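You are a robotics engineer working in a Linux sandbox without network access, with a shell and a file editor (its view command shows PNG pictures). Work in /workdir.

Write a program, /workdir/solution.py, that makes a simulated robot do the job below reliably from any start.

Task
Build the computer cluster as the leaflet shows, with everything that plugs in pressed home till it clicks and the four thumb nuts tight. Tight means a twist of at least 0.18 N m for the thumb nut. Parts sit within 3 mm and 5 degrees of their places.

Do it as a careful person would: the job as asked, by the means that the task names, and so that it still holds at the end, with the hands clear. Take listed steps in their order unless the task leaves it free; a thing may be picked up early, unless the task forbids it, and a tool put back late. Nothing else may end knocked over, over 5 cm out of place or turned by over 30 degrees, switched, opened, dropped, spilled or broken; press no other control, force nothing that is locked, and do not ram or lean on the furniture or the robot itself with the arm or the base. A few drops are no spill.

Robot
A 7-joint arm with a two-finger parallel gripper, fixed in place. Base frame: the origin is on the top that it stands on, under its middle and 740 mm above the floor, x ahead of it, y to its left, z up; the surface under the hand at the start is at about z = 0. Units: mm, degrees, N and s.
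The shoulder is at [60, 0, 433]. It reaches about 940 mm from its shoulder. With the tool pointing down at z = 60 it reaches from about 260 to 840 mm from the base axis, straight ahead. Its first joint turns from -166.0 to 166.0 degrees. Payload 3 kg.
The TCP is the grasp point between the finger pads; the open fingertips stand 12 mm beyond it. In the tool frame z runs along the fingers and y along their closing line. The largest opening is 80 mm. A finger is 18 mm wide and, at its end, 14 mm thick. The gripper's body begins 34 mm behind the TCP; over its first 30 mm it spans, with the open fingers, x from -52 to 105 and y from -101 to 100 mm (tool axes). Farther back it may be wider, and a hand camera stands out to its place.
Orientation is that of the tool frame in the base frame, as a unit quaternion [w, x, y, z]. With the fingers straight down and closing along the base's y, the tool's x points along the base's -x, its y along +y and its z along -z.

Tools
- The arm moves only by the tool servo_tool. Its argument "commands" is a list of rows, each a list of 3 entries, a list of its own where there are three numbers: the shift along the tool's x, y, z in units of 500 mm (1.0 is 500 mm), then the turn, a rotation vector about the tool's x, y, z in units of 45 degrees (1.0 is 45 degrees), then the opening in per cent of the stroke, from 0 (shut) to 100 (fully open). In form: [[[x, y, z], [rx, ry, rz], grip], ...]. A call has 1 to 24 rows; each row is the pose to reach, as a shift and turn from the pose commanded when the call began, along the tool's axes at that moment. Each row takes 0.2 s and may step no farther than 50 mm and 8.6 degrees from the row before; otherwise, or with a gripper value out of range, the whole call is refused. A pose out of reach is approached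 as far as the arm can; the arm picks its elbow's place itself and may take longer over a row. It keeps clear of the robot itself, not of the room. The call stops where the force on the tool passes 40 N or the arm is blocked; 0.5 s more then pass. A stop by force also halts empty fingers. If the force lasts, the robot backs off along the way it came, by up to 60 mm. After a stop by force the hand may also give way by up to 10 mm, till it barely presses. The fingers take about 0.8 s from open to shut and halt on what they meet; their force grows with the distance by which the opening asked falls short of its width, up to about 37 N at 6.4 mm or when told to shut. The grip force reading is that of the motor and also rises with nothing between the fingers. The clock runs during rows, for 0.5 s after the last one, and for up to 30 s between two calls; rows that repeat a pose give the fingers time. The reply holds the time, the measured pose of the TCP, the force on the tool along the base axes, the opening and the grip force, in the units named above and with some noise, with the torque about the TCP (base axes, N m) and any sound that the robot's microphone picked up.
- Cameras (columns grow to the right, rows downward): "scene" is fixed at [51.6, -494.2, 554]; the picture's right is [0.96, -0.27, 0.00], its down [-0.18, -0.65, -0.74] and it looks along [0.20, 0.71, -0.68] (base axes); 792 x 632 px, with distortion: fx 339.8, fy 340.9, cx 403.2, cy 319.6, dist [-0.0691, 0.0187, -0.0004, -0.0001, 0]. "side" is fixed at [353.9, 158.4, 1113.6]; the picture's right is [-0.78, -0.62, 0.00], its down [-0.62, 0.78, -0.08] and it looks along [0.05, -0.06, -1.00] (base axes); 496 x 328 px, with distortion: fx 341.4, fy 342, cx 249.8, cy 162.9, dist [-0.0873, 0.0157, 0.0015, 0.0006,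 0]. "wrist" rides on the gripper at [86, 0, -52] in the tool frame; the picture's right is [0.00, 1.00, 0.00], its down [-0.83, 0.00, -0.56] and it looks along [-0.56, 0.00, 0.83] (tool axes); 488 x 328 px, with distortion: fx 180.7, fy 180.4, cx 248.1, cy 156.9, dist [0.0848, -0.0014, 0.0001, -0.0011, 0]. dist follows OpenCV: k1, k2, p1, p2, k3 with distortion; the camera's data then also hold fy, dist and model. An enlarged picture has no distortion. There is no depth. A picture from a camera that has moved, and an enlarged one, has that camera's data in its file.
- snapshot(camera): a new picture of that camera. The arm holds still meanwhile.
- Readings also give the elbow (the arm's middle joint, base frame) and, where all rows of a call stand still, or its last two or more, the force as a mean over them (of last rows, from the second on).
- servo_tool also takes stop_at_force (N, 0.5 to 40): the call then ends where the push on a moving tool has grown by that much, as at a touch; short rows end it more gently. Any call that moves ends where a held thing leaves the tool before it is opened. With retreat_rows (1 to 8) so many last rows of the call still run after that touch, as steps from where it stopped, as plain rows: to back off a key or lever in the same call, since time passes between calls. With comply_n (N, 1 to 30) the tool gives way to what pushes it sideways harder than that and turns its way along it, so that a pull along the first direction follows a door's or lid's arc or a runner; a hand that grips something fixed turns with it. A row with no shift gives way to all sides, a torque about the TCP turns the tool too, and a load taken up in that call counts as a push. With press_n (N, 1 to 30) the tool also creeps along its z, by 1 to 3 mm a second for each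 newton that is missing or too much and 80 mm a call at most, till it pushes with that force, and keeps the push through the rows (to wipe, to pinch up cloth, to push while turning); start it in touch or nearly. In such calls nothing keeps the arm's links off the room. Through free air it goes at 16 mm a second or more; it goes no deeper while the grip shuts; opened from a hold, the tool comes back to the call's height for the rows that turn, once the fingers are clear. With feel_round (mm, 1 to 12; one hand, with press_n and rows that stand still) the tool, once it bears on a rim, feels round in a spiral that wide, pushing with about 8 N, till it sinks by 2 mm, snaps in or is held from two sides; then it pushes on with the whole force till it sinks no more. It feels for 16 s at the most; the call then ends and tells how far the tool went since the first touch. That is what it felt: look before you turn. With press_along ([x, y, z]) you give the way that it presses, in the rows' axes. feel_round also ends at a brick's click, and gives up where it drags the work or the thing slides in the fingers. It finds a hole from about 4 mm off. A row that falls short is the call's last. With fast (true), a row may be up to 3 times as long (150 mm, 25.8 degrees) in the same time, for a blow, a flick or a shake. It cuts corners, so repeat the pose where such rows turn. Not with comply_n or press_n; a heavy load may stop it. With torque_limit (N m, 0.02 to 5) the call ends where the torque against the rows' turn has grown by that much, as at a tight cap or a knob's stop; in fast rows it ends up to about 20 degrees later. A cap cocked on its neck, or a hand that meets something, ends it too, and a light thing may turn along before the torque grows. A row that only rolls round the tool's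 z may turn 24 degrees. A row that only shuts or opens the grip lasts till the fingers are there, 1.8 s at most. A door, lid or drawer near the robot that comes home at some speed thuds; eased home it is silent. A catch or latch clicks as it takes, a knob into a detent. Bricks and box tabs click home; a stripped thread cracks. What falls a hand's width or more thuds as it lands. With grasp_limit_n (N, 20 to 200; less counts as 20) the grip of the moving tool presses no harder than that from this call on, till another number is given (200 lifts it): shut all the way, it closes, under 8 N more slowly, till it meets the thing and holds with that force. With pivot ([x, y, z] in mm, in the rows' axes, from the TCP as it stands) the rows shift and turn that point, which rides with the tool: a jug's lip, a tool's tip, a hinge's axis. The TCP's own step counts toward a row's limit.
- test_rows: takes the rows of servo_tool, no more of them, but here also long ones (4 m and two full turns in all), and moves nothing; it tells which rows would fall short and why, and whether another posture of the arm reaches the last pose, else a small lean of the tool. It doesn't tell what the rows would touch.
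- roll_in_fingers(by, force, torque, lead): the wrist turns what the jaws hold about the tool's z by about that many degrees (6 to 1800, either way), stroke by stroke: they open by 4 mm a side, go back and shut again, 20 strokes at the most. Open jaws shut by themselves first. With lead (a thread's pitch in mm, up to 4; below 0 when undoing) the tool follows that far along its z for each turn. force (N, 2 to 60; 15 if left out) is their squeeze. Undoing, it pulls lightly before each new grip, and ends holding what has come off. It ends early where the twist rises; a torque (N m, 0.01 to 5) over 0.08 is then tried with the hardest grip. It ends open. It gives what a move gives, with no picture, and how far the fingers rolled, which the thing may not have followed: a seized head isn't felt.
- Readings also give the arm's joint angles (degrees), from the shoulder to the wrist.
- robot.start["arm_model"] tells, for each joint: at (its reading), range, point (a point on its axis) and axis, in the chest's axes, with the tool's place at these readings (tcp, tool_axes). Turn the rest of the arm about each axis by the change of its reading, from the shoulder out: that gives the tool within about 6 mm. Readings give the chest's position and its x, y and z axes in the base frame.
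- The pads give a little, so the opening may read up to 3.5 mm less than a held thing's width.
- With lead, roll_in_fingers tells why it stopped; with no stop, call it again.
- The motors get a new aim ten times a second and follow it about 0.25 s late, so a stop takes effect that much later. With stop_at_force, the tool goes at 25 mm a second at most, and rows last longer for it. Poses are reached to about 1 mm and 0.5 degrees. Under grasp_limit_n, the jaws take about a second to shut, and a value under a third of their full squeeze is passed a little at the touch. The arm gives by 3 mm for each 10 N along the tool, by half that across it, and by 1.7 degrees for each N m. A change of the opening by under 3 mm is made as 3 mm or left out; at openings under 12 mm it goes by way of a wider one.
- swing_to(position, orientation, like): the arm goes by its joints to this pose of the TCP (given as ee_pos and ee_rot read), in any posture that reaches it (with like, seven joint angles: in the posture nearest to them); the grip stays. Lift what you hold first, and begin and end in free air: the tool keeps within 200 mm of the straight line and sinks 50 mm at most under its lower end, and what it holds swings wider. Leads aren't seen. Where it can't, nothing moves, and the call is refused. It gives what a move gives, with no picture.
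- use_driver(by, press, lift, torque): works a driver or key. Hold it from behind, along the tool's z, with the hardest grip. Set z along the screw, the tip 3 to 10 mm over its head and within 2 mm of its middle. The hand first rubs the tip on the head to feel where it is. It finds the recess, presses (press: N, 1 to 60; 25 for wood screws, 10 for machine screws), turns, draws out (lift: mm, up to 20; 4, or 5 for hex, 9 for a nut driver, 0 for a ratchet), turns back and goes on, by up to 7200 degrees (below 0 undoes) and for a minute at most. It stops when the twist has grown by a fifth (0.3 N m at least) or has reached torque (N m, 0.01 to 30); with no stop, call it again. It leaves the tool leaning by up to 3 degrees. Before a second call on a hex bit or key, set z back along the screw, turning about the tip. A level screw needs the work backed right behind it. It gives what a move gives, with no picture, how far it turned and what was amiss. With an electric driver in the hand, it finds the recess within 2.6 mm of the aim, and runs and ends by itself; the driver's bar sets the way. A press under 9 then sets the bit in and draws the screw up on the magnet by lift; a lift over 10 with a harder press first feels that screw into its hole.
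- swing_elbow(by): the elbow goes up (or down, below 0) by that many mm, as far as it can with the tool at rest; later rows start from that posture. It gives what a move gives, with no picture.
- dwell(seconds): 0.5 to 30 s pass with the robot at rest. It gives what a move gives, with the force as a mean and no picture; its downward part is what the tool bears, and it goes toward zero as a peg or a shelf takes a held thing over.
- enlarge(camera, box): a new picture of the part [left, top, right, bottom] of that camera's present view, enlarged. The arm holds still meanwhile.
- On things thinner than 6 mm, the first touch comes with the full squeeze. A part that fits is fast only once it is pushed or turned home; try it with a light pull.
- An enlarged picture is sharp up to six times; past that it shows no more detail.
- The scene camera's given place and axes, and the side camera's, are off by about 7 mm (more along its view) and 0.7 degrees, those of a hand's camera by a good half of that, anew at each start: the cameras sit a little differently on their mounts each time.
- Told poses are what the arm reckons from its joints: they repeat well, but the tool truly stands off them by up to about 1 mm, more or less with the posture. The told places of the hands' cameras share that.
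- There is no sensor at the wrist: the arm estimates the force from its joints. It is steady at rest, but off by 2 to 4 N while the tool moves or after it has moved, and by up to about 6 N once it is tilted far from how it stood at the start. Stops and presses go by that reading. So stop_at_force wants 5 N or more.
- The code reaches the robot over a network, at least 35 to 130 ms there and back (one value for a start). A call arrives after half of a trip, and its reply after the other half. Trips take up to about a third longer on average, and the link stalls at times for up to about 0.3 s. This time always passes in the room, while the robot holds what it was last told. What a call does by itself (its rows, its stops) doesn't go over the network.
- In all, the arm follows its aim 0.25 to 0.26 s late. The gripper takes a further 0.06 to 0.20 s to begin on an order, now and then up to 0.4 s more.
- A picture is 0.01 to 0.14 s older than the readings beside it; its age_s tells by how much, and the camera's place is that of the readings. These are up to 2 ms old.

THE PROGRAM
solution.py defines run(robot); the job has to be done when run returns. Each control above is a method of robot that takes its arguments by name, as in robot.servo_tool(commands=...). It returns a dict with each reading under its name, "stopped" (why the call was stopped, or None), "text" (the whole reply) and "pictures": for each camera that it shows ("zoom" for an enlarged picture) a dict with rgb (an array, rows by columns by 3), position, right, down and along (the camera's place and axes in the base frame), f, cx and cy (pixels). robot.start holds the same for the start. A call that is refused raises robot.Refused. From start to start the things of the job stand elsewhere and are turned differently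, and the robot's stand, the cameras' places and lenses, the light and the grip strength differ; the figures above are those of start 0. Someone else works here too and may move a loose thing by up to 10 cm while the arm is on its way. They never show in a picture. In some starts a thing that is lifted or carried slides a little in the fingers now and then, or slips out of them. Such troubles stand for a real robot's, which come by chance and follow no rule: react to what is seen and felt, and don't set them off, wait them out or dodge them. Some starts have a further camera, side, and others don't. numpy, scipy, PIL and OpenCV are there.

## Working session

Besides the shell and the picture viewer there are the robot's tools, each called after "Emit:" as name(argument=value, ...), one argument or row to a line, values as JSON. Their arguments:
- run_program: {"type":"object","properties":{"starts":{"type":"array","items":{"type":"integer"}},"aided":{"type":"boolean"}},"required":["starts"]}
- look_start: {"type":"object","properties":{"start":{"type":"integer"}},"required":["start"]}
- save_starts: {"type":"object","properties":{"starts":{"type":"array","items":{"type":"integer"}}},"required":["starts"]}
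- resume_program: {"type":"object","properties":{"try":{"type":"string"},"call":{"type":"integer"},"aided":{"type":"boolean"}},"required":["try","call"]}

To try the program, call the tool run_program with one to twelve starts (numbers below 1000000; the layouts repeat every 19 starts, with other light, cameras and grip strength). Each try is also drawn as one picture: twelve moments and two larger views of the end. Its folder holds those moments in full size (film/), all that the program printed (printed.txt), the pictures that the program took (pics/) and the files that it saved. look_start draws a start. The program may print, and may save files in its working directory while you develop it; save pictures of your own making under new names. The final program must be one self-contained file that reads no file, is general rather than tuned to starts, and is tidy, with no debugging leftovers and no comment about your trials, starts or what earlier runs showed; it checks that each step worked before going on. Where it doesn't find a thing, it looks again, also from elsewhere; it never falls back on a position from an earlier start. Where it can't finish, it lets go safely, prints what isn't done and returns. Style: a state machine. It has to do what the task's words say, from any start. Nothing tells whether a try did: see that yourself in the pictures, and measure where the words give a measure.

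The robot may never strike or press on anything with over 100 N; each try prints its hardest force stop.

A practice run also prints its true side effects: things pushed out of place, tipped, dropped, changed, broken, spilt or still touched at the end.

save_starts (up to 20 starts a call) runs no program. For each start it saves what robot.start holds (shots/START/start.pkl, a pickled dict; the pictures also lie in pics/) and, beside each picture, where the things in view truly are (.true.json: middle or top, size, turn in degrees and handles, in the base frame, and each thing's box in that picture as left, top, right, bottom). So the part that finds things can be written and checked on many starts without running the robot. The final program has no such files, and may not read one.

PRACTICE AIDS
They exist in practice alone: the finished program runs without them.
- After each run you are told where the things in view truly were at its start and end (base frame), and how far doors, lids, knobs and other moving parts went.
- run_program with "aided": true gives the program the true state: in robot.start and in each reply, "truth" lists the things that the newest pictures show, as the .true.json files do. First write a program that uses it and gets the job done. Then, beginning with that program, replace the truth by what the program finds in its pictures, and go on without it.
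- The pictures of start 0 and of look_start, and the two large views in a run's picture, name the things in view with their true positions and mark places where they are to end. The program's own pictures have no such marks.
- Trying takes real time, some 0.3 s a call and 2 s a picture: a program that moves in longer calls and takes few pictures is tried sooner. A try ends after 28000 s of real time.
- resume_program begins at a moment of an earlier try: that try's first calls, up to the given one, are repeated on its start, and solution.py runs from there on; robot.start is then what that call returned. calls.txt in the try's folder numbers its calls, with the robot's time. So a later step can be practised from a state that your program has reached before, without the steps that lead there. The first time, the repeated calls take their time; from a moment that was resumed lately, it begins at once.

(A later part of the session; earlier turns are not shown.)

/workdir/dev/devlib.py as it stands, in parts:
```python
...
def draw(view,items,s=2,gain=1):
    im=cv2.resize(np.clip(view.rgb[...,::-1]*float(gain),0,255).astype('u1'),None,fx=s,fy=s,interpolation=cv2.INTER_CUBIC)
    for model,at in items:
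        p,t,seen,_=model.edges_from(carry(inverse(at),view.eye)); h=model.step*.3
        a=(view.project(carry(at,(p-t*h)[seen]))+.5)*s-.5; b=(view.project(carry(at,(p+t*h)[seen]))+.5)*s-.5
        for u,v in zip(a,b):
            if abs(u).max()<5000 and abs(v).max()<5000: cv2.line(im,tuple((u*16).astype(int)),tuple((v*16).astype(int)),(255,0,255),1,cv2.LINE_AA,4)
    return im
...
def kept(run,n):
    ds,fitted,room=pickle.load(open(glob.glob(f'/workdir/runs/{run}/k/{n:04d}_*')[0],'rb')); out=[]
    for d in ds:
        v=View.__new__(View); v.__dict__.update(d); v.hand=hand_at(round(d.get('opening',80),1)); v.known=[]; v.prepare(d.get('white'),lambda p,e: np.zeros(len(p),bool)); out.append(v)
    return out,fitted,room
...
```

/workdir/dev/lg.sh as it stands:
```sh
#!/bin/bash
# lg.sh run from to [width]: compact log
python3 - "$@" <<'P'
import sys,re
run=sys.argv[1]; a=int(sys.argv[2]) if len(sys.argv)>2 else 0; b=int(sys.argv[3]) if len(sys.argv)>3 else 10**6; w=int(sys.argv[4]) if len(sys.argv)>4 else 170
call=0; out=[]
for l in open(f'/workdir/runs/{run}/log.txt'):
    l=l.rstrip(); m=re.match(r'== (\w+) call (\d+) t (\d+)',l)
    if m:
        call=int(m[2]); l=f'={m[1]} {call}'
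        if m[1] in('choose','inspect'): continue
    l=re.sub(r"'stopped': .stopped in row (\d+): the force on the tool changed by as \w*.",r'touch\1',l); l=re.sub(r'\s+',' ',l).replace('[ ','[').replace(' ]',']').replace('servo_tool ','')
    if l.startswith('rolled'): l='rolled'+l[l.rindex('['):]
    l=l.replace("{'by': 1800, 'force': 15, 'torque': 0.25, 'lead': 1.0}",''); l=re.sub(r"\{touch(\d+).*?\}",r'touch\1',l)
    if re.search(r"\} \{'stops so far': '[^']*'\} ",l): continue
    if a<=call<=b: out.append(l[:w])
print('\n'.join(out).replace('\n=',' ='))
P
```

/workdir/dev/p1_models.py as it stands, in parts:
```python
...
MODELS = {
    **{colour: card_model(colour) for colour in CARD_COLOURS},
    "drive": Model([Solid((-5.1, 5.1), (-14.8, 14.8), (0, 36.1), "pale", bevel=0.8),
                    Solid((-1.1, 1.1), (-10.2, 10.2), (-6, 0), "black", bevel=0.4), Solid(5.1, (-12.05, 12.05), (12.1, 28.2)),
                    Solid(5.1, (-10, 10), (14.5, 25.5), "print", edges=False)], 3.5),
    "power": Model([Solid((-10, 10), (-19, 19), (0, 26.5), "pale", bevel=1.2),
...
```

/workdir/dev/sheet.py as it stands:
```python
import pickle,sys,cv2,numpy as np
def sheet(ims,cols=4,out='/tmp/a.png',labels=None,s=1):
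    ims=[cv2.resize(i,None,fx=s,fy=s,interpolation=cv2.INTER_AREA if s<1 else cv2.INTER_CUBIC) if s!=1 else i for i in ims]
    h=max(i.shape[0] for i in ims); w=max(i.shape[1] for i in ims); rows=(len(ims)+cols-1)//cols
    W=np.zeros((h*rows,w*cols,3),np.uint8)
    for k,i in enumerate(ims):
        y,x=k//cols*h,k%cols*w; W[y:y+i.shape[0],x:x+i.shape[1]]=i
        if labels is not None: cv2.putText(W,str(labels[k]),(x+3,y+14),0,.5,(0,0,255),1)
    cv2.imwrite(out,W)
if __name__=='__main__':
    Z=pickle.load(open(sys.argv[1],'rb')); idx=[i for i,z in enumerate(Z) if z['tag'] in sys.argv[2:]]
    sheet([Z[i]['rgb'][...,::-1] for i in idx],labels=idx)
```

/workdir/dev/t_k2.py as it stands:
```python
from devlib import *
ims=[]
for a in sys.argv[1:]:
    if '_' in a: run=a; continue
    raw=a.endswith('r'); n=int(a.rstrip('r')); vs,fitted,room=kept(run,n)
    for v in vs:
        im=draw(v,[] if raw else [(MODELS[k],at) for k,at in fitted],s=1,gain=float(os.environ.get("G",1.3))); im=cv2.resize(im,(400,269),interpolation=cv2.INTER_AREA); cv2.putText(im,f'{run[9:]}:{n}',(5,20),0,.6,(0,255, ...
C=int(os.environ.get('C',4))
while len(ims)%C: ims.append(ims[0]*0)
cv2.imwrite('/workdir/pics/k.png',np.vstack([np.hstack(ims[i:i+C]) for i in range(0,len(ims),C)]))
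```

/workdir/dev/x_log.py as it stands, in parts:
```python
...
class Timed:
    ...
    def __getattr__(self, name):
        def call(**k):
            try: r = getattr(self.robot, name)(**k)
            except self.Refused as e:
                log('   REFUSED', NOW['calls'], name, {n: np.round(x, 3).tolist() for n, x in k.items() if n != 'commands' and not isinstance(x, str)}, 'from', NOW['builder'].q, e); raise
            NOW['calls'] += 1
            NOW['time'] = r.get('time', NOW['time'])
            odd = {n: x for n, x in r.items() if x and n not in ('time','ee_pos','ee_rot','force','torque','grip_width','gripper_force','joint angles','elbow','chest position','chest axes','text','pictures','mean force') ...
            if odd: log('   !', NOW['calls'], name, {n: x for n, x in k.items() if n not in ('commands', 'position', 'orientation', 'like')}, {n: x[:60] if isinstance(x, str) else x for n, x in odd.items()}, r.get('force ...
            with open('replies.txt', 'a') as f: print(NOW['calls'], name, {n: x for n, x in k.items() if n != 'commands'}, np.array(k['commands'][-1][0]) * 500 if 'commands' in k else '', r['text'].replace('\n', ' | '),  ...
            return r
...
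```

View /workdir/pics/k.png

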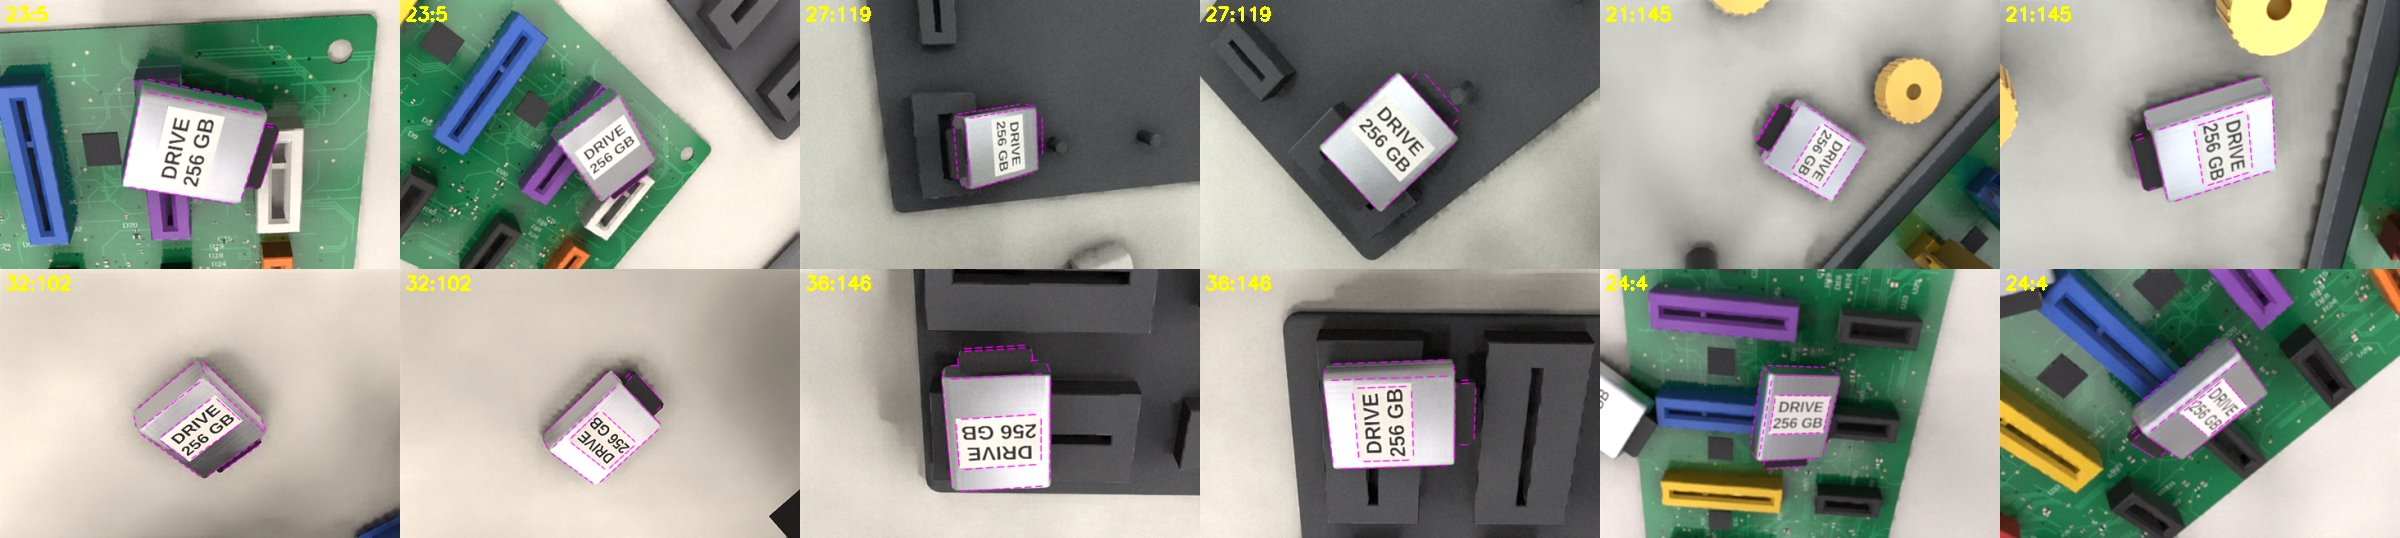

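```bash
cd /workdir/dev; ls /workdir/runs/024_start19/k | grep -E "close_board" | tr '\n' ' '; ls /workdir/runs/024_start33/k | grep -E "close_board" | tr '\n' ' '; a=$(ls /workdir/runs/024_start19/k | grep close_board | tail -1 | cut -c1-4); b=$(ls /workdir/runs/024_start33/k | grep close_board | tail -1 | cut -c1-4);  C=3 python3 t_k2.py 024_start19 $((10#$a))r 024_start33 $((10#$b))r
```

```text
0002_close_board.pkl 0031_close_board.pkl 0298_close_board.pkl 0308_close_board.pkl 0005_close_board.pkl 0014_close_board.pkl 0034_close_board.pkl 0057_close_board.pkl 0297_close_board.pkl 
```

View /workdir/pics/k.png

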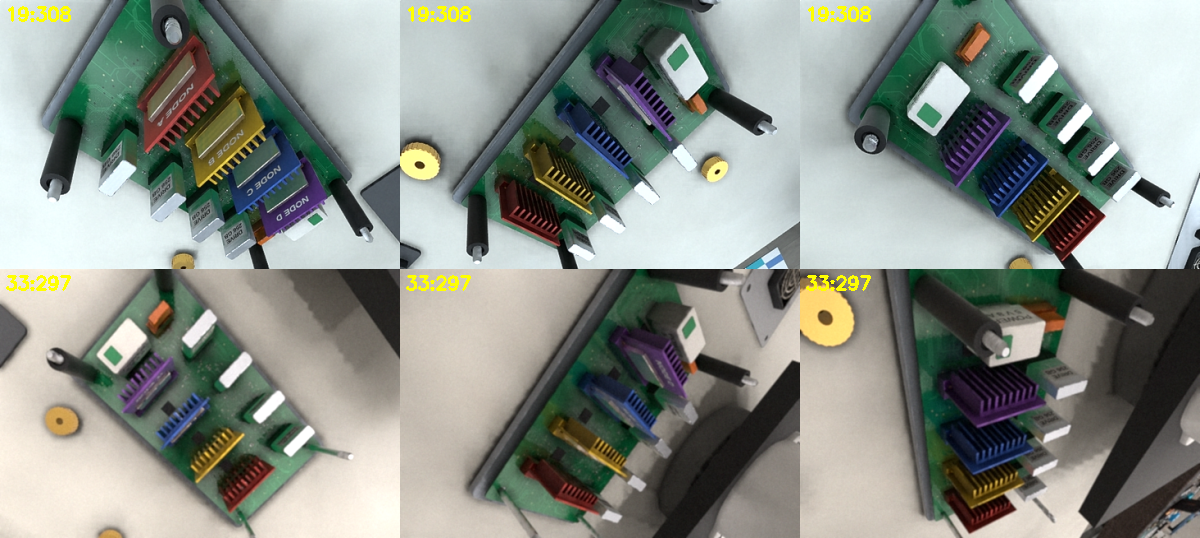

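```bash
cd /workdir/dev; ./lg.sh 024_start35 1745 1950 170 | grep -vE "travel" | sed -E "s/, 'press_along[^}]*//" | cut -c1-200 | head -64
```

```text
=pick 1753
PICK deck 1.5 w14 tcp[0 10 20] -> goal -5° [198. 81. 1.] -5° [284. 349. 79.]
[344] glance deck 0.73 [0.28 -0.16 -0.19] [0.07 0.06 -0.15]
at grip [0.4 0.3 0.26 0.01 -0. -0.04]
[345] note deck 0.51 [0.03 -0. 0.01 0.03 -0.02 -0.01] 13.9 =lift 1766
[346] load deck 0.86 [0. 0. 0.] 13.9
[347] note deck 0.66 [0.44 -0.06 -0.1 0.04 0.32 -0.03] 13.9 =bring 1769
 REFUSED 1770 swing_to {'position': [326.286, 197.529, 160.645], 'orientation': [0.018, 0.996, -0.005, 0.088], 'like': [38.817, 8.084, -12.623, 162.551, -72.802, 4.807, - =align 1774
[348] load deck 0.53 [-2.28 0.9 14.4] 13.9 SLID =replan 1779
REPLAN deck 2.1 w14 tcp[0 13 20] -> goal -20° [284. 349. 79.] =bring 1779
[349] load deck 0.5 [-0. -0. 0.] 13.9
[350] glance board 0.49 [-0.21 1.06 -0.18] [-0. 0.01 0.29]
[351] glance base 0.52 [0.5 -0. -0.46] [0.03 -0. -0.14]
[352] load deck 0.57 [0. -0. 0.] 13.9
[353] glance base 0.39 [0.41 -0.49 0.16] [-0.02 -0. -0.14] =insert 1793
 ! 1797 {'stop_at_force': 6} touch4 [-2.3, 2.0, -1.9]
 standoff [1.31 1.53 12.46] [-2.3, 2.0, -1.9]
 standoff [1.31 1.53 12.46] [-2.3, 2.0, -1.9]
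FAULT the deck did not go in =recover 1798
[354] load deck 0.61 [-0. -0. -0.] 13.9 =replan 1800
REPLAN deck 2.0 w14 tcp[0 13 20] -> goal -20° [284. 350. 78.] =bring 1800
[355] load deck 0.61 [-0. -0. -0.] 13.9
[356] glance board 0.51 [-0.52 0.22 -0.05] [0. 0.01 0.24]
[357] glance base 0.52 [0.44 -0.02 -0.14] [-0.01 -0.01 -0.39]
[358] load deck 0.62 [0. -0. -0.] 13.9
[359] glance base 0.41 [-0.26 0.21 0.28] [-0.01 -0.01 0.11] =insert 1813
 ! 1817 {'stop_at_force': 6} touch3 [-1.8, -0.4, -2.6]
 standoff [-0.52 -1.06 14.81] [-1.8, -0.4, -2.6]
 standoff [-0.52 -1.06 14.81] [-1.8, -0.4, -2.6]
FAULT the deck did not go in =recover 1818
[360] load deck 0.58 [1.88 3.84 -0.47] 13.9 SLID =replan 1820
REPLAN deck 0.6 w14 tcp[0 13 24] -> table -19° [150. 675. 0.] =bring 1820
[361] load deck 0.57 [0.18 1.14 2.] 13.9 SLID =replan 1825
REPLAN deck 0.5 w14 tcp[0 13 25] -> table -21° [150. 675. 0.] =bring 1825
[362] load deck 0.56 [0. -0. -0.] 13.9 =put_down 1828 =release 1830
opened [-1.23 0.04 -0.76] [-1.4, 0.0, 0.3]
[363] close deck [149.98 673.4 12.22] 0.62 moved [1.54 179.87] up [-0. -0. 1. 0.72]
[364] close in site board 0.71 [0.04 -0.51 0. -0.1 0.21 0.16] =pick 1850
PICK deck 0.8 w64 tcp[0 0 19] -> goal 0° [150. 673. 1.] -0° [283. 351. 78.]
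[365] glance deck 0.77 [0.08 0.11 0.08] [-0.01 -0.07 0.08]
at grip [0.03 0.51 -0.11 0.33 0.18 0.3]
[366] note deck 0.63 [0. 0.01 -0. -0.03 0.16 0.01] 63.8 =lift 1861
[367] load deck 0.95 [0. -0. 0.] 63.8
[368] note deck 0.66 [-0.48 -0.05 0.19 -0.15 0.13 0.] 63.8 =bring 1864
[369] load deck 0.91 [0. 0. -0.] 63.8
[370] glance board 0.0 [0. 0. -0.] [-0. 0. 0.]
FAULT the board is not where it was =recover 1872
[371] load deck 0.91 [0. 0. -0.] 63.8 =replan 1873
REPLAN deck 1.0 w64 tcp[-1 0 19] -> table 0° [150. 675. 0.] =bring 1873
[372] load deck 0.91 [0. -0. 0.] 63.8 =put_down 1877 =release 1879
opened [-0.21 -0.44 0.19] [-2.0, 1.0, 0.7]
[373] close deck [150.07 674.99 12.] 0.59 moved [0.7 0.3] up [0. 0. 1. 0.5]
[374] close in site board 0.72 [0.2 -0.21 -0.44 -0.12 -0.21 0.04] =pick 1899
PICK deck 1.1 w14 tcp[0 -7 19] -> goal 0° [150. 675. 1.] 0° [283. 351. 78.]
[375] glance deck 0.78 [0.35 -0.15 -0.02] [0.02 -0. 0.02]
at grip [-0.14 0.09 -0.12 0. -0.02 0.04]
[376] note deck 0.57 [0. -0. -0.01 0.02 0. 0.] 13.9 =lift 1910
[377] load deck 0.99 [0. 0. 0.] 13.9
[378] note deck 0.66 [0.51 -0. -0.42 0. 0.45 -0.07] 13.9 =bring 1913
[379] load deck 0.94 [0. 0. -0.] 13.9
[380] glance board 0.58 [0.3 0.18 0.07] [0. -0. 0.16]
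[381] glance base 0.36 [0.12 0.28 0.03] [-0. -0.01 -0.08]
[382] load deck 0.94 [-0. 0. -0.] 13.9
[383] glance base 0.55 [0.16 1.2 -0.09] [0.01 -0. -0.11] =insert 1927
```

```bash
cd /workdir/dev; ./lg.sh 024_start35 1927 2040 170 | grep -E "standoff|glance b|!|REPLAN|PICK" | sed -E "s/, 'press_along[^}]*//" | cut -c1-130; ./lg.sh 024_start19 1400 1660 170 | grep -E "standoff|glance b|!|REPLAN|PICK|SLID" | uniq | sed -E "s/, 'press_along[^}]*//" | cut -c1-130; C=3 python3 t_k2.py 024_start35 378 380 381 382 383 383r
```

```text
 ! 1931 {'stop_at_force': 6} touch3 [-2.2, -1.1, -0.6]
 standoff [-0.8 0.86 12.18] [-2.2, -1.1, -0.6]
 standoff [-0.8 0.86 12.18] [-2.2, -1.1, -0.6]
REPLAN deck 0.8 w14 tcp[0 -8 19] -> goal -0° [283. 352. 78.] =bring 1934
[386] glance board 0.57 [-0.35 -0.87 0.1] [-0.01 -0.01 -0.03]
[387] glance base 0.43 [0.1 0.26 -0.12] [0.01 -0.01 -0.16]
[389] glance base 0.56 [0.27 -0.03 -0.12] [0.01 0. 0.12] =insert 1947
 ! 1951 {'stop_at_force': 6} touch3 [-1.3, -0.9, -2.5]
 standoff [-0.08 0.87 12.23] [-1.3, -0.9, -2.5]
 standoff [-0.08 0.87 12.23] [-1.3, -0.9, -2.5]
REPLAN deck 0.8 w14 tcp[0 -8 18] -> goal -0° [283. 351. 78.] =bring 1954
[392] glance board 0.61 [0.06 -0.49 0.14] [-0. -0.01 -0.17]
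[393] glance base 0.45 [-0.17 0.81 0.02] [0. -0. -0.03]
[395] glance base 0.51 [-0.01 -0.07 -0.02] [0. -0. -0.22] =insert 1967
 ! 1971 {'stop_at_force': 6} touch4 [-0.7, -1.4, -1.1]
 standoff [-0.66 0.39 11.81] [-0.7, -1.4, -1.1]
 standoff [-0.66 0.39 11.81] [-0.7, -1.4, -1.1]
REPLAN deck 1.5 w14 tcp[0 -8 18] -> table -0° [150. 675. 0.] =bring 1974
 ! 1981 {'stop_at_force': 6} touch5 [-2.3, -1.0, -2.2] =release 1981
PICK deck 1.8 w14 tcp[0 4 19] -> goal 0° [151. 676. 1.] 0° [283. 351. 78.]
[405] glance board 0.65 [0.56 0.09 0.14] [-0. -0. -0.11]
[406] glance base 0.42 [0.35 0.53 0.07] [-0. 0. 0.32]
[408] glance base 0.54 [0.77 0.36 -0.13] [0.01 -0.01 -0.37] =insert 2029
 ! 2033 {'stop_at_force': 6} touch4 [-2.5, 0.8, -2.0]
 standoff [0.31 -0.04 12.53] [-2.5, 0.8, -2.0]
 standoff [0.31 -0.04 12.53] [-2.5, 0.8, -2.0]
 ! 1415 swing_to {} {'hardest press of base, trunk or arm so far': '35 N'} [1.0, 1.7, 0.6]
 ! 1416 {} {'hardest press of base, trunk or arm so far': '35 N'} [0.9, 1.6, 0.2]
 ! 1418 swing_to {} {'hardest press of base, trunk or arm so far': '35 N'} [-0.8, 0.1, 0.6]
 ! 1419 {} {'hardest press of base, trunk or arm so far': '35 N'} [-0.8, -0.3, 0.3]
 ! 1421 swing_to {} {'hardest press of base, trunk or arm so far': '35 N'} [2.1, 0.8, -0.3]
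 ! 1422 {} {'hardest press of base, trunk or arm so far': '35 N'} [2.1, 0.9, -0.2]
PICK deck 1.4 w14 tcp[0 -7 22] -> goal 9° [589. -27. 9.] -0° [448. 48. 79.]
 ! 1424 {} {'hardest press of base, trunk or arm so far': '35 N'} [2.2, 0.9, -0.3]
 ! 1425 swing_to {} {'hardest press of base, trunk or arm so far': '35 N'} [0.4, 0.3, 1.8]
 ! 1426 {} {'hardest press of base, trunk or arm so far': '35 N'} [0.4, 0.3, 1.8]
 ! 1428 {'stop_at_force': 10} {'hardest press of base, trunk or arm so far': '35 N'} [-0.6, 0.4, 0.1]
 ! 1429 {'stop_at_force': 10} {'hardest press of base, trunk or arm so far': '35 N'} [0.8, 1.2, -0.6]
 ! 1430 {'stop_at_force': 10} {'hardest press of base, trunk or arm so far': '35 N'} [-0.3, 0.2, -2.6]
 ! 1431 {'stop_at_force': 10} {'hardest press of base, trunk or arm so far': '35 N'} [0.6, 0.7, -1.2]
 ! 1432 {} {'hardest press of base, trunk or arm so far': '35 N'} [1.0, 1.0, -1.2]
 ! 1433 {} {'hardest press of base, trunk or arm so far': '35 N'} [0.9, 1.1, -1.0]
 ! 1435 {} {'hardest press of base, trunk or arm so far': '35 N'} [0.4, 0.4, -3.0]
 ! 1436 {} {'hardest press of base, trunk or arm so far': '35 N'} [0.4, 0.4, -3.0]
 ! 1438 swing_to {} {'hardest press of base, trunk or arm so far': '35 N'} [-0.5, 0.0, -3.9]
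 ! 1439 swing_to {} {'hardest press of base, trunk or arm so far': '35 N'} [-0.1, 1.4, -3.3] =align 1439
 ! 1440 {'stop_at_force': 10} {'hardest press of base, trunk or arm so far': '35 N'} [0.4, 0.8, -0.5]
 ! 1441 {'stop_at_force': 10} {'hardest press of base, trunk or arm so far': '35 N'} [0.8, 0.7, -1.5]
 ! 1442 {'stop_at_force': 10} {'hardest press of base, trunk or arm so far': '35 N'} [0.9, 0.8, -1.2]
 ! 1443 {} {'hardest press of base, trunk or arm so far': '35 N'} [1.0, 0.8, -1.4]
[279] glance board 0.54 [-5.12 -1.04 -0.09] [0.01 -0.02 -0.22]
[280] glance base 0.51 [-0.73 0.46 0.13] [0.03 0.01 -0.01]
 ! 1446 {'stop_at_force': 10} {'hardest press of base, trunk or arm so far': '35 N'} [-0.8, 0.8, -1.5]
 ! 1447 {'stop_at_force': 10} {'hardest press of base, trunk or arm so far': '35 N'} [-0.3, 0.3, -1.2]
 ! 1448 {'stop_at_force': 10} {'hardest press of base, trunk or arm so far': '35 N'} [-0.2, 0.4, -1.2]
 ! 1449 {} {'hardest press of base, trunk or arm so far': '35 N'} [-0.2, 0.3, -1.4]
[282] glance base 0.7 [0.41 0.85 -0.07] [-0. -0. -0.1] =insert 1451
 ! 1452 {'stop_at_force': 10} {'hardest press of base, trunk or arm so far': '35 N'} [0.1, 1.6, -2.2]
 ! 1453 {'stop_at_force': 10} {'hardest press of base, trunk or arm so far': '35 N'} [0.8, 0.2, -0.2]
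 ! 1454 {'stop_at_force': 10} {'hardest press of base, trunk or arm so far': '35 N'} [2.0, 0.8, -1.5]
 ! 1455 {'stop_at_force': 6} touch4 [0.2, 1.2, -1.8]
 standoff [0.11 -0.52 10.59] [0.2, 1.2, -1.8]
 ! 1456 {} {'hardest press of base, trunk or arm so far': '35 N'} [0.6, 1.5, -3.2]
 ! 1457 {} {'hardest press of base, trunk or arm so far': '35 N'} [0.5, 1.6, -3.3]
REPLAN deck 0.8 w14 tcp[0 -7 21] -> goal 1° [443. 48. 79.] =bring 1458
 ! 1459 swing_to {} {'hardest press of base, trunk or arm so far': '35 N'} [-0.1, 1.8, -0.8] =align 1459
 ! 1460 {'stop_at_force': 10} {'hardest press of base, trunk or arm so far': '35 N'} [0.2, -0.9, -2.5]
 ! 1461 {'stop_at_force': 10} {'hardest press of base, trunk or arm so far': '35 N'} [1.3, 1.4, -4.3]
 ! 1462 {'stop_at_force': 10} {'hardest press of base, trunk or arm so far': '35 N'} [-0.7, 1.1, -3.6]
 ! 1463 {} {'hardest press of base, trunk or arm so far': '35 N'} [-0.6, 1.1, -3.7]
[285] glance board 0.6 [-0.35 0.18 0.09] [-0.01 -0. -0.09]
[286] glance base 0.6 [1.27 -0.11 -0.02] [0.01 -0. 0.09]
 ! 1466 {'stop_at_force': 10} {'hardest press of base, trunk or arm so far': '35 N'} [0.0, 1.0, -2.9]
 ! 1467 {'stop_at_force': 10} {'hardest press of base, trunk or arm so far': '35 N'} [-0.1, 0.9, -3.0]
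 ! 1468 {'stop_at_force': 10} {'hardest press of base, trunk or arm so far': '35 N'} [1.6, -0.2, -0.4]
 ! 1469 {} {'hardest press of base, trunk or arm so far': '35 N'} [1.5, -0.2, -0.5]
[288] glance base 0.76 [1.34 1.28 0.04] [0.01 -0.02 -0.05] =insert 1471
 ! 1472 {'stop_at_force': 10} {'hardest press of base, trunk or arm so far': '35 N'} [0.3, -0.5, -0.9]
 ! 1473 {'stop_at_force': 10} {'hardest press of base, trunk or arm so far': '35 N'} [1.5, 0.6, -1.4]
 ! 1474 {'stop_at_force': 10} {'hardest press of base, trunk or arm so far': '35 N'} [0.9, 0.8, -1.3]
 ! 1475 {'stop_at_force': 6} touch7 [1.2, 0.7, 1.5]
 standoff [0.71 0.44 6.34] [1.2, 0.7, 1.5]
 ! 1476 {} {'hardest press of base, trunk or arm so far': '35 N'} [0.8, -0.3, -4.0]
 ! 1477 {} {'hardest press of base, trunk or arm so far': '35 N'} [0.8, -0.3, -4.1]
REPLAN deck 1.7 w14 tcp[0 -7 21] -> goal 1° [445. 50. 79.] =bring 1478
 ! 1479 swing_to {} {'hardest press of base, trunk or arm so far': '35 N'} [2.1, -0.7, -3.0] =align 1479
 ! 1480 {'stop_at_force': 10} {'hardest press of base, trunk or arm so far': '35 N'} [0.4, 0.3, -1.6]
 ! 1481 {'stop_at_force': 10} {'hardest press of base, trunk or arm so far': '35 N'} [1.4, 2.1, -1.2]
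 ! 1482 {'stop_at_force': 10} {'hardest press of base, trunk or arm so far': '35 N'} [1.3, 2.0, -1.2]
 ! 1483 {} {'hardest press of base, trunk or arm so far': '35 N'} [1.3, 2.0, -1.2]
[291] glance board 0.58 [0.54 -0.67 -0.06] [0.01 -0.01 0.12]
[292] glance base 0.59 [-0.57 0.49 0.] [0.01 0.01 -0.09]
 ! 1486 {'stop_at_force': 10} {'hardest press of base, trunk or arm so far': '35 N'} [0.3, 0.2, -0.3]
 ! 1487 {'stop_at_force': 10} {'hardest press of base, trunk or arm so far': '35 N'} [-0.6, 1.5, -1.6]
 ! 1488 {'stop_at_force': 10} {'hardest press of base, trunk or arm so far': '35 N'} [1.0, 1.0, -2.3]
 ! 1489 {} {'hardest press of base, trunk or arm so far': '35 N'} [1.0, 1.0, -2.4]
[294] glance base 0.71 [0.25 0.05 0.08] [0.01 -0. -0.06] =insert 1491
 ! 1492 {'stop_at_force': 10} {'hardest press of base, trunk or arm so far': '35 N'} [-0.4, 0.4, -1.9]
 ! 1493 {'stop_at_force': 10} {'hardest press of base, trunk or arm so far': '35 N'} [1.4, 0.1, -1.6]
 ! 1494 {'stop_at_force': 10} {'hardest press of base, trunk or arm so far': '35 N'} [0.3, 0.1, -2.9]
 ! 1495 {'stop_at_force': 6} touch6 [1.9, 1.3, -2.3]
 standoff [-0.19 -0.35 6.18] [1.9, 1.3, -2.3]
 ! 1496 {} {'hardest press of base, trunk or arm so far': '35 N'} [0.2, 0.7, -3.8]
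 ! 1497 {} {'hardest press of base, trunk or arm so far': '35 N'} [0.2, 0.8, -3.8]
REPLAN deck 1.5 w14 tcp[0 -7 21] -> table 1° [600. 350. 0.] =bring 1498
 ! 1499 swing_to {} {'hardest press of base, trunk or arm so far': '35 N'} [1.3, 0.1, -2.9]
 ! 1500 swing_to {} {'hardest press of base, trunk or arm so far': '35 N'} [0.5, 1.5, -2.0]
 ! 1501 {} {'hardest press of base, trunk or arm so far': '35 N'} [0.3, 1.7, -2.2]
 ! 1503 {'stop_at_force': 8} {'hardest press of base, trunk or arm so far': '35 N'} [-1.0, 1.4, -3.2]
 ! 1504 {'stop_at_force': 6} {'hardest press of base, trunk or arm so far': '35 N'} [0.9, 2.0, -2.0] =release 1504
 ! 1505 {} {'hardest press of base, trunk or arm so far': '35 N'} [0.8, 1.7, 0.0]
 ! 1506 {} {'hardest press of base, trunk or arm so far': '35 N'} [0.5, 0.5, -0.7]
 ! 1507 swing_to {} {'hardest press of base, trunk or arm so far': '35 N'} [-0.4, -0.7, 0.8]
 ! 1508 {} {'hardest press of base, trunk or arm so far': '35 N'} [-0.4, -0.6, 0.9]
 ! 1510 swing_to {} {'hardest press of base, trunk or arm so far': '35 N'} [-0.3, 0.2, -0.8]
 ! 1511 {} {'hardest press of base, trunk or arm so far': '35 N'} [-0.5, 0.2, -0.5]
 ! 1513 swing_to {} {'hardest press of base, trunk or arm so far': '35 N'} [1.6, 1.1, 0.9]
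 ! 1514 {} {'hardest press of base, trunk or arm so far': '35 N'} [0.6, 0.9, 0.4]
 ! 1516 swing_to {} {'hardest press of base, trunk or arm so far': '35 N'} [1.8, 0.0, -0.7]
 ! 1517 {} {'hardest press of base, trunk or arm so far': '35 N'} [2.1, 0.1, 0.5]
 ! 1519 swing_to {} {'hardest press of base, trunk or arm so far': '35 N'} [2.0, 1.4, -1.3]
 ! 1520 {} {'hardest press of base, trunk or arm so far': '35 N'} [1.7, 1.6, -1.3]
 ! 1522 swing_to {} {'hardest press of base, trunk or arm so far': '35 N'} [0.4, -0.1, 1.0]
 ! 1523 {} {'hardest press of base, trunk or arm so far': '35 N'} [0.3, -0.2, 1.1]
PICK deck 0.8 w64 tcp[0 0 19] -> goal 0° [601. 349. -0.] 0° [447. 50. 78.]
 ! 1525 {} {'hardest press of base, trunk or arm so far': '35 N'} [0.2, -0.1, 1.1]
 ! 1526 swing_to {} {'hardest press of base, trunk or arm so far': '35 N'} [-0.1, 1.2, -0.1]
 ! 1527 {} {'hardest press of base, trunk or arm so far': '35 N'} [0.0, 0.7, 0.2]
 ! 1529 {'stop_at_force': 10} {'hardest press of base, trunk or arm so far': '35 N'} [0.2, 0.3, 2.2]
 ! 1530 {'stop_at_force': 10} {'hardest press of base, trunk or arm so far': '35 N'} [0.8, 0.0, 0.1]
 ! 1531 {'stop_at_force': 10} {'hardest press of base, trunk or arm so far': '35 N'} [0.5, -0.7, -0.5]
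 ! 1532 {'stop_at_force': 10} {'hardest press of base, trunk or arm so far': '35 N'} [2.0, 1.4, -0.7]
 ! 1533 {} {'hardest press of base, trunk or arm so far': '35 N'} [0.1, -1.3, 4.0]
 ! 1534 {} {'hardest press of base, trunk or arm so far': '35 N'} [-0.1, 0.5, 1.0]
 ! 1536 {} {'hardest press of base, trunk or arm so far': '35 N'} [0.1, 0.8, -3.3]
 ! 1537 {} {'hardest press of base, trunk or arm so far': '35 N'} [0.1, 1.0, -3.6]
 ! 1539 swing_to {} {'hardest press of base, trunk or arm so far': '35 N'} [0.6, 1.3, -4.4]
 ! 1540 swing_to {} {'hardest press of base, trunk or arm so far': '35 N'} [2.8, 1.8, -3.9]
 ! 1541 swing_to {} {'hardest press of base, trunk or arm so far': '35 N'} [-0.4, -1.0, -2.2] =align 1541
 ! 1542 {'stop_at_force': 10} {'hardest press of base, trunk or arm so far': '35 N'} [1.3, 1.8, -2.7]
 ! 1543 {'stop_at_force': 10} {'hardest press of base, trunk or arm so far': '35 N'} [1.5, 1.9, -2.7]
 ! 1544 {'stop_at_force': 10} {'hardest press of base, trunk or arm so far': '35 N'} [1.6, 0.6, -3.0]
 ! 1545 {} {'hardest press of base, trunk or arm so far': '35 N'} [1.6, 0.6, -3.1]
[304] glance board 0.0 [0. -0. 0.] [0. 0. -0.]
REPLAN deck 0.9 w64 tcp[1 0 19] -> table 0° [600. 350. 0.] =bring 1548
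 ! 1549 swing_to {} {'hardest press of base, trunk or arm so far': '35 N'} [0.5, 1.4, -2.7]
 ! 1550 swing_to {} {'hardest press of base, trunk or arm so far': '35 N'} [1.5, 2.2, -3.4]
 ! 1551 {} {'hardest press of base, trunk or arm so far': '35 N'} [0.8, 1.7, -3.1]
 ! 1553 {'stop_at_force': 8} {'hardest press of base, trunk or arm so far': '35 N'} [0.0, -0.3, -4.2]
 ! 1554 {'stop_at_force': 6} {'hardest press of base, trunk or arm so far': '35 N'} [-1.3, -0.2, 1.4] =release 1554
 ! 1555 {} {'hardest press of base, trunk or arm so far': '35 N'} [-1.3, 2.8, 1.7]
 ! 1556 {} {'hardest press of base, trunk or arm so far': '35 N'} [0.4, 0.7, -0.3]
 ! 1557 swing_to {} {'hardest press of base, trunk or arm so far': '35 N'} [0.7, 1.4, -2.1]
 ! 1558 {} {'hardest press of base, trunk or arm so far': '35 N'} [1.1, 1.2, -2.5]
 ! 1560 swing_to {} {'hardest press of base, trunk or arm so far': '35 N'} [0.3, 0.4, 0.5]
 ! 1561 {} {'hardest press of base, trunk or arm so far': '35 N'} [0.6, 0.3, 0.6]
 ! 1563 swing_to {} {'hardest press of base, trunk or arm so far': '35 N'} [0.8, -0.2, -0.8]
 ! 1564 {} {'hardest press of base, trunk or arm so far': '35 N'} [0.9, -0.3, -0.7]
 ! 1566 swing_to {} {'hardest press of base, trunk or arm so far': '35 N'} [3.4, 1.1, 0.3]
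 ! 1567 {} {'hardest press of base, trunk or arm so far': '35 N'} [3.5, 0.9, 0.1]
 ! 1569 swing_to {} {'hardest press of base, trunk or arm so far': '35 N'} [1.4, 1.5, -2.7]
 ! 1570 {} {'hardest press of base, trunk or arm so far': '35 N'} [1.5, 1.6, -2.6]
 ! 1572 swing_to {} {'hardest press of base, trunk or arm so far': '35 N'} [0.0, 1.1, -1.3]
 ! 1573 {} {'hardest press of base, trunk or arm so far': '35 N'} [-0.3, 1.0, -1.4]
PICK deck 1.5 w14 tcp[0 4 19] -> goal 0° [600. 350. -0.] 0° [448. 50. 78.]
 ! 1575 {} {'hardest press of base, trunk or arm so far': '35 N'} [-0.2, 1.2, -1.5]
 ! 1576 swing_to {} {'hardest press of base, trunk or arm so far': '35 N'} [1.1, 1.5, 0.7]
 ! 1577 {} {'hardest press of base, trunk or arm so far': '35 N'} [1.2, 1.5, 0.8]
 ! 1579 {'stop_at_force': 10} {'hardest press of base, trunk or arm so far': '35 N'} [0.1, 2.0, 0.2]
 ! 1580 {'stop_at_force': 10} {'hardest press of base, trunk or arm so far': '35 N'} [0.5, 0.6, 1.2]
 ! 1581 {'stop_at_force': 10} {'hardest press of base, trunk or arm so far': '35 N'} [1.2, 1.7, 0.4]
 ! 1582 {'stop_at_force': 10} {'hardest press of base, trunk or arm so far': '35 N'} [1.8, -0.3, 0.9]
 ! 1583 {} {'hardest press of base, trunk or arm so far': '35 N'} [1.3, 0.0, 1.1]
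 ! 1584 {} {'hardest press of base, trunk or arm so far': '35 N'} [0.8, -0.2, 1.0]
 ! 1586 {} {'hardest press of base, trunk or arm so far': '35 N'} [1.4, 0.2, -2.6]
 ! 1587 {} {'hardest press of base, trunk or arm so far': '35 N'} [1.1, 0.2, -2.4]
 ! 1589 swing_to {} {'hardest press of base, trunk or arm so far': '35 N'} [1.3, 1.8, -2.3]
 ! 1590 swing_to {} {'hardest press of base, trunk or arm so far': '35 N'} [1.3, 0.7, -1.2] =align 1590
 ! 1591 {'stop_at_force': 10} {'hardest press of base, trunk or arm so far': '35 N'} [0.1, -0.1, -2.3]
 ! 1592 {'stop_at_force': 10} {'hardest press of base, trunk or arm so far': '35 N'} [0.9, 0.3, -2.8]
 ! 1593 {'stop_at_force': 10} {'hardest press of base, trunk or arm so far': '35 N'} [1.1, 0.4, -2.5]
 ! 1594 {} {'hardest press of base, trunk or arm so far': '35 N'} [1.2, 0.4, -2.6]
[314] glance board 0.61 [-0.32 -0.02 0.14] [-0.01 -0. 0.11]
[315] glance base 0.48 [-0.11 -0.22 -0.17] [-0.02 -0.01 0.6]
 ! 1597 {'stop_at_force': 10} {'hardest press of base, trunk or arm so far': '35 N'} [-1.1, -0.1, -2.1]
 ! 1598 {'stop_at_force': 10} {'hardest press of base, trunk or arm so far': '35 N'} [-0.6, 0.2, -0.4]
 ! 1599 {'stop_at_force': 10} {'hardest press of base, trunk or arm so far': '35 N'} [1.7, 1.3, -1.2]
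 ! 1600 {} {'hardest press of base, trunk or arm so far': '35 N'} [1.4, 0.9, -1.2]
[317] glance base 0.46 [0.83 0.15 -0.02] [-0.01 -0.02 0.01] =insert 1602
 ! 1603 {'stop_at_force': 10} {'hardest press of base, trunk or arm so far': '35 N'} [0.5, 0.2, 0.0]
 ! 1604 {'stop_at_force': 10} {'hardest press of base, trunk or arm so far': '35 N'} [-0.1, 0.9, -0.8]
 ! 1605 {'stop_at_force': 10} {'hardest press of base, trunk or arm so far': '35 N'} [0.7, 1.4, -0.2]
 ! 1606 {'stop_at_force': 6} touch4 [2.3, 0.8, -3.1]
 standoff [0.67 -0.1 11.82] [2.3, 0.8, -3.1]
 ! 1607 {} {'hardest press of base, trunk or arm so far': '35 N'} [0.8, 1.8, -3.8]
 ! 1608 {} {'hardest press of base, trunk or arm so far': '35 N'} [0.7, 1.7, -3.8]
REPLAN deck 1.5 w14 tcp[0 3 20] -> goal 0° [448. 50. 78.] =bring 1609
 ! 1610 swing_to {} {'hardest press of base, trunk or arm so far': '35 N'} [1.7, 0.6, -3.3] =align 1610
 ! 1611 {'stop_at_force': 10} {'hardest press of base, trunk or arm so far': '35 N'} [1.8, -0.7, -2.1]
 ! 1612 {'stop_at_force': 10} {'hardest press of base, trunk or arm so far': '35 N'} [0.7, 0.4, -1.9]
 ! 1613 {'stop_at_force': 10} {'hardest press of base, trunk or arm so far': '35 N'} [1.8, -0.3, -4.0]
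 ! 1614 {} {'hardest press of base, trunk or arm so far': '35 N'} [1.7, -0.2, -3.7]
[320] glance board 0.64 [-0.4 -0.03 0.22] [0.01 -0.01 -0.59]
[321] glance base 0.56 [0.08 -0.92 0.09] [0.04 0.01 -0.01]
 ! 1617 {'stop_at_force': 10} {'hardest press of base, trunk or arm so far': '35 N'} [1.5, -1.1, -0.2]
 ! 1618 {'stop_at_force': 10} {'hardest press of base, trunk or arm so far': '35 N'} [0.6, -0.7, -1.5]
 ! 1619 {'stop_at_force': 10} {'hardest press of base, trunk or arm so far': '35 N'} [0.7, 0.2, -1.0]
 ! 1620 {} {'hardest press of base, trunk or arm so far': '35 N'} [0.6, 0.2, -1.0]
[323] glance base 0.58 [-0.05 -0.03 0.03] [-0.01 -0.01 0.01] =insert 1622
 ! 1623 {'stop_at_force': 10} {'hardest press of base, trunk or arm so far': '35 N'} [0.6, 0.5, -3.6]
 ! 1624 {'stop_at_force': 10} {'hardest press of base, trunk or arm so far': '35 N'} [-0.4, 3.0, -1.9]
 ! 1625 {'stop_at_force': 10} {'hardest press of base, trunk or arm so far': '35 N'} [-0.4, 3.1, -2.0]
 ! 1626 {'stop_at_force': 6} {'hardest press of base, trunk or arm so far': '35 N'} [1.4, 3.0, -3.6]
 standoff [0.65 1.1 0.3] [1.4, 3.0, -3.6]
 standoff [0.65 1.1 0.3] [1.4, 3.0, -3.6] =release 1626
 ! 1627 {} {'hardest press of base, trunk or arm so far': '35 N'} [0.9, 1.0, -0.1]
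 ! 1628 {} {'hardest press of base, trunk or arm so far': '35 N'} [0.7, -0.8, -0.7]
 ! 1629 swing_to {} {'hardest press of base, trunk or arm so far': '35 N'} [-0.1, 0.2, -0.6]
 ! 1630 {} {'hardest press of base, trunk or arm so far': '35 N'} [0.5, 0.8, 1.0]
 ! 1632 swing_to {} {'hardest press of base, trunk or arm so far': '35 N'} [1.3, -0.3, 0.6]
 ! 1633 swing_to {} {'hardest press of base, trunk or arm so far': '35 N'} [0.3, 0.6, 1.9]
 ! 1634 {} {'hardest press of base, trunk or arm so far': '35 N'} [-0.1, 0.3, 1.3]
PICK nut 6.3 w25 tcp[-1 0 19] -> table 15° [586. 46. 0.] 15° [450. 325. 0.]
 ! 1636 {} {'hardest press of base, trunk or arm so far': '35 N'} [-0.1, 0.1, 1.3]
 ! 1637 swing_to {} {'hardest press of base, trunk or arm so far': '35 N'} [2.3, 1.3, -1.1]
 ! 1638 swing_to {} {'hardest press of base, trunk or arm so far': '35 N'} [0.8, -0.8, -0.7]
 ! 1639 {} {'hardest press of base, trunk or arm so far': '35 N'} [0.5, -0.7, -0.5]
 ! 1641 {'stop_at_force': 10} {'hardest press of base, trunk or arm so far': '35 N'} [0.2, 0.1, 0.1]
 ! 1642 {'stop_at_force': 10} {'hardest press of base, trunk or arm so far': '35 N'} [1.4, 0.8, -0.9]
 ! 1643 {'stop_at_force': 10} {'hardest press of base, trunk or arm so far': '35 N'} [1.5, 0.7, -0.8]
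 ! 1644 {'stop_at_force': 10} {'hardest press of base, trunk or arm so far': '35 N'} [2.5, 3.4, 3.0]
 ! 1645 {} {'hardest press of base, trunk or arm so far': '35 N'} [2.5, 3.4, 2.9]
 ! 1646 {} {'hardest press of base, trunk or arm so far': '35 N'} [2.5, 3.5, 2.9]
 ! 1648 {} {'hardest press of base, trunk or arm so far': '35 N'} [0.8, 1.2, -0.9]
 ! 1649 {} {'hardest press of base, trunk or arm so far': '35 N'} [0.9, 1.2, -0.9]
 ! 1651 swing_to {} {'hardest press of base, trunk or arm so far': '35 N'} [1.3, 1.6, -0.5]
 ! 1652 swing_to {} {'hardest press of base, trunk or arm so far': '35 N'} [1.4, 1.5, -0.3]
 ! 1653 swing_to {} {'hardest press of base, trunk or arm so far': '35 N'} [1.0, -0.3, -0.3]
 ! 1654 {} {'hardest press of base, trunk or arm so far': '35 N'} [0.7, 0.0, -0.4]
 ! 1656 {'stop_at_force': 8} {'hardest press of base, trunk or arm so far': '35 N'} [0.0, -0.2, 1.4]
 ! 1657 {'stop_at_force': 6} {'hardest press of base, trunk or arm so far': '35 N'} [-1.7, 0.9, 2.5] =release 1657
 ! 1658 {} {'hardest press of base, trunk or arm so far': '35 N'} [-1.0, 0.0, -0.3]
 ! 1659 {} {'hardest press of base, trunk or arm so far': '35 N'} [1.7, -0.6, -0.1]
 ! 1660 swing_to {} {'hardest press of base, trunk or arm so far': '35 N'} [1.3, 0.0, -2.6]
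 ! 1661 {} {'hardest press of base, trunk or arm so far': '35 N'} [0.6, 0.3, -2.2]
 ! 1663 swing_to {} {'hardest press of base, trunk or arm so far': '35 N'} [-0.7, -2.1, -0.3]
 ! 1664 {} {'hardest press of base, trunk or arm so far': '35 N'} [-0.9, -2.0, -0.3]
```

View /workdir/pics/k.png

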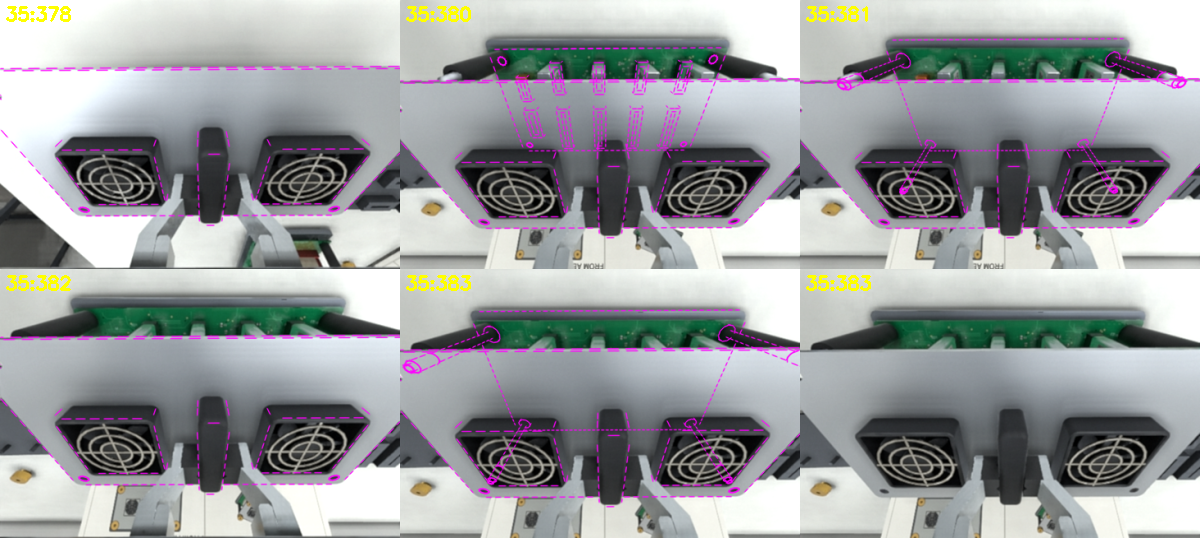

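```bash
cd /workdir/dev; sed -i "s/'stopped in'))}/'stopped in', 'hardest press'))}\n            press = [x for n, x in r.items() if n.startswith('hardest press')]\n            if press != NOW.get('press', []): NOW['press'] = press; log('   PRESS', NOW['calls'], name, press)/" x_log.py; sed -i "s/^    if re.search(r\"\\\\} /    if 'hardest press' in l and 'touch' not in l: continue\n&/" lg.sh; grep -n "hardest" x_log.py lg.sh | cut -c1-120; for r in /workdir/runs/024_*; do grep -m1 "hardest press" $r/log.txt | sed "s|^|${r: -2}|" | cut -c1-200; done
cat > /tmp/z.py <<'E'
from devlib import *
ims=[]
for n in (381,406):
    vs,f,room=kept('024_start35',n); ims.append(draw(vs[0],[(MODELS[k],a) for k,a in f],s=3,gain=1.2)[60:900])
cv2.imwrite('/workdir/pics/k.png',np.vstack(ims))
E
PYTHONPATH=. python3 /tmp/z.py
```

```text
x_log.py:44:            odd = {n: x for n, x in r.items() if x and n not in ('time','ee_pos','ee_rot','force','torque','
x_log.py:45:            press = [x for n, x in r.items() if n.startswith('hardest press')]
lg.sh:15:    if 'hardest press' in l and 'touch' not in l: continue
19   ! 233 swing_to {} {'stopped': 'the force on the tool passed its limit at 40 N (the readings', 'hardest press of base, trunk or arm so far': '35 N'} [-0.6, 0.2, -0.6]Traceback (most recent call last):
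  File "/tmp/z.py", line 1, in <module>
    from devlib import *
  File "/workdir/dev/devlib.py", line 6, in <module>
    for f in sorted(glob.glob(HERE+'/p[0-9]_*.py')): exec(compile(open(f).read(),f,'exec'))
                                                     ~~~~^^^^^^^^^^^^^^^^^^^^^^^^^^^^^^^^^^
  File "/workdir/dev/p0_base.py", line 12, in <module>
    import cv2
ModuleNotFoundError: No module named 'cv2'
```

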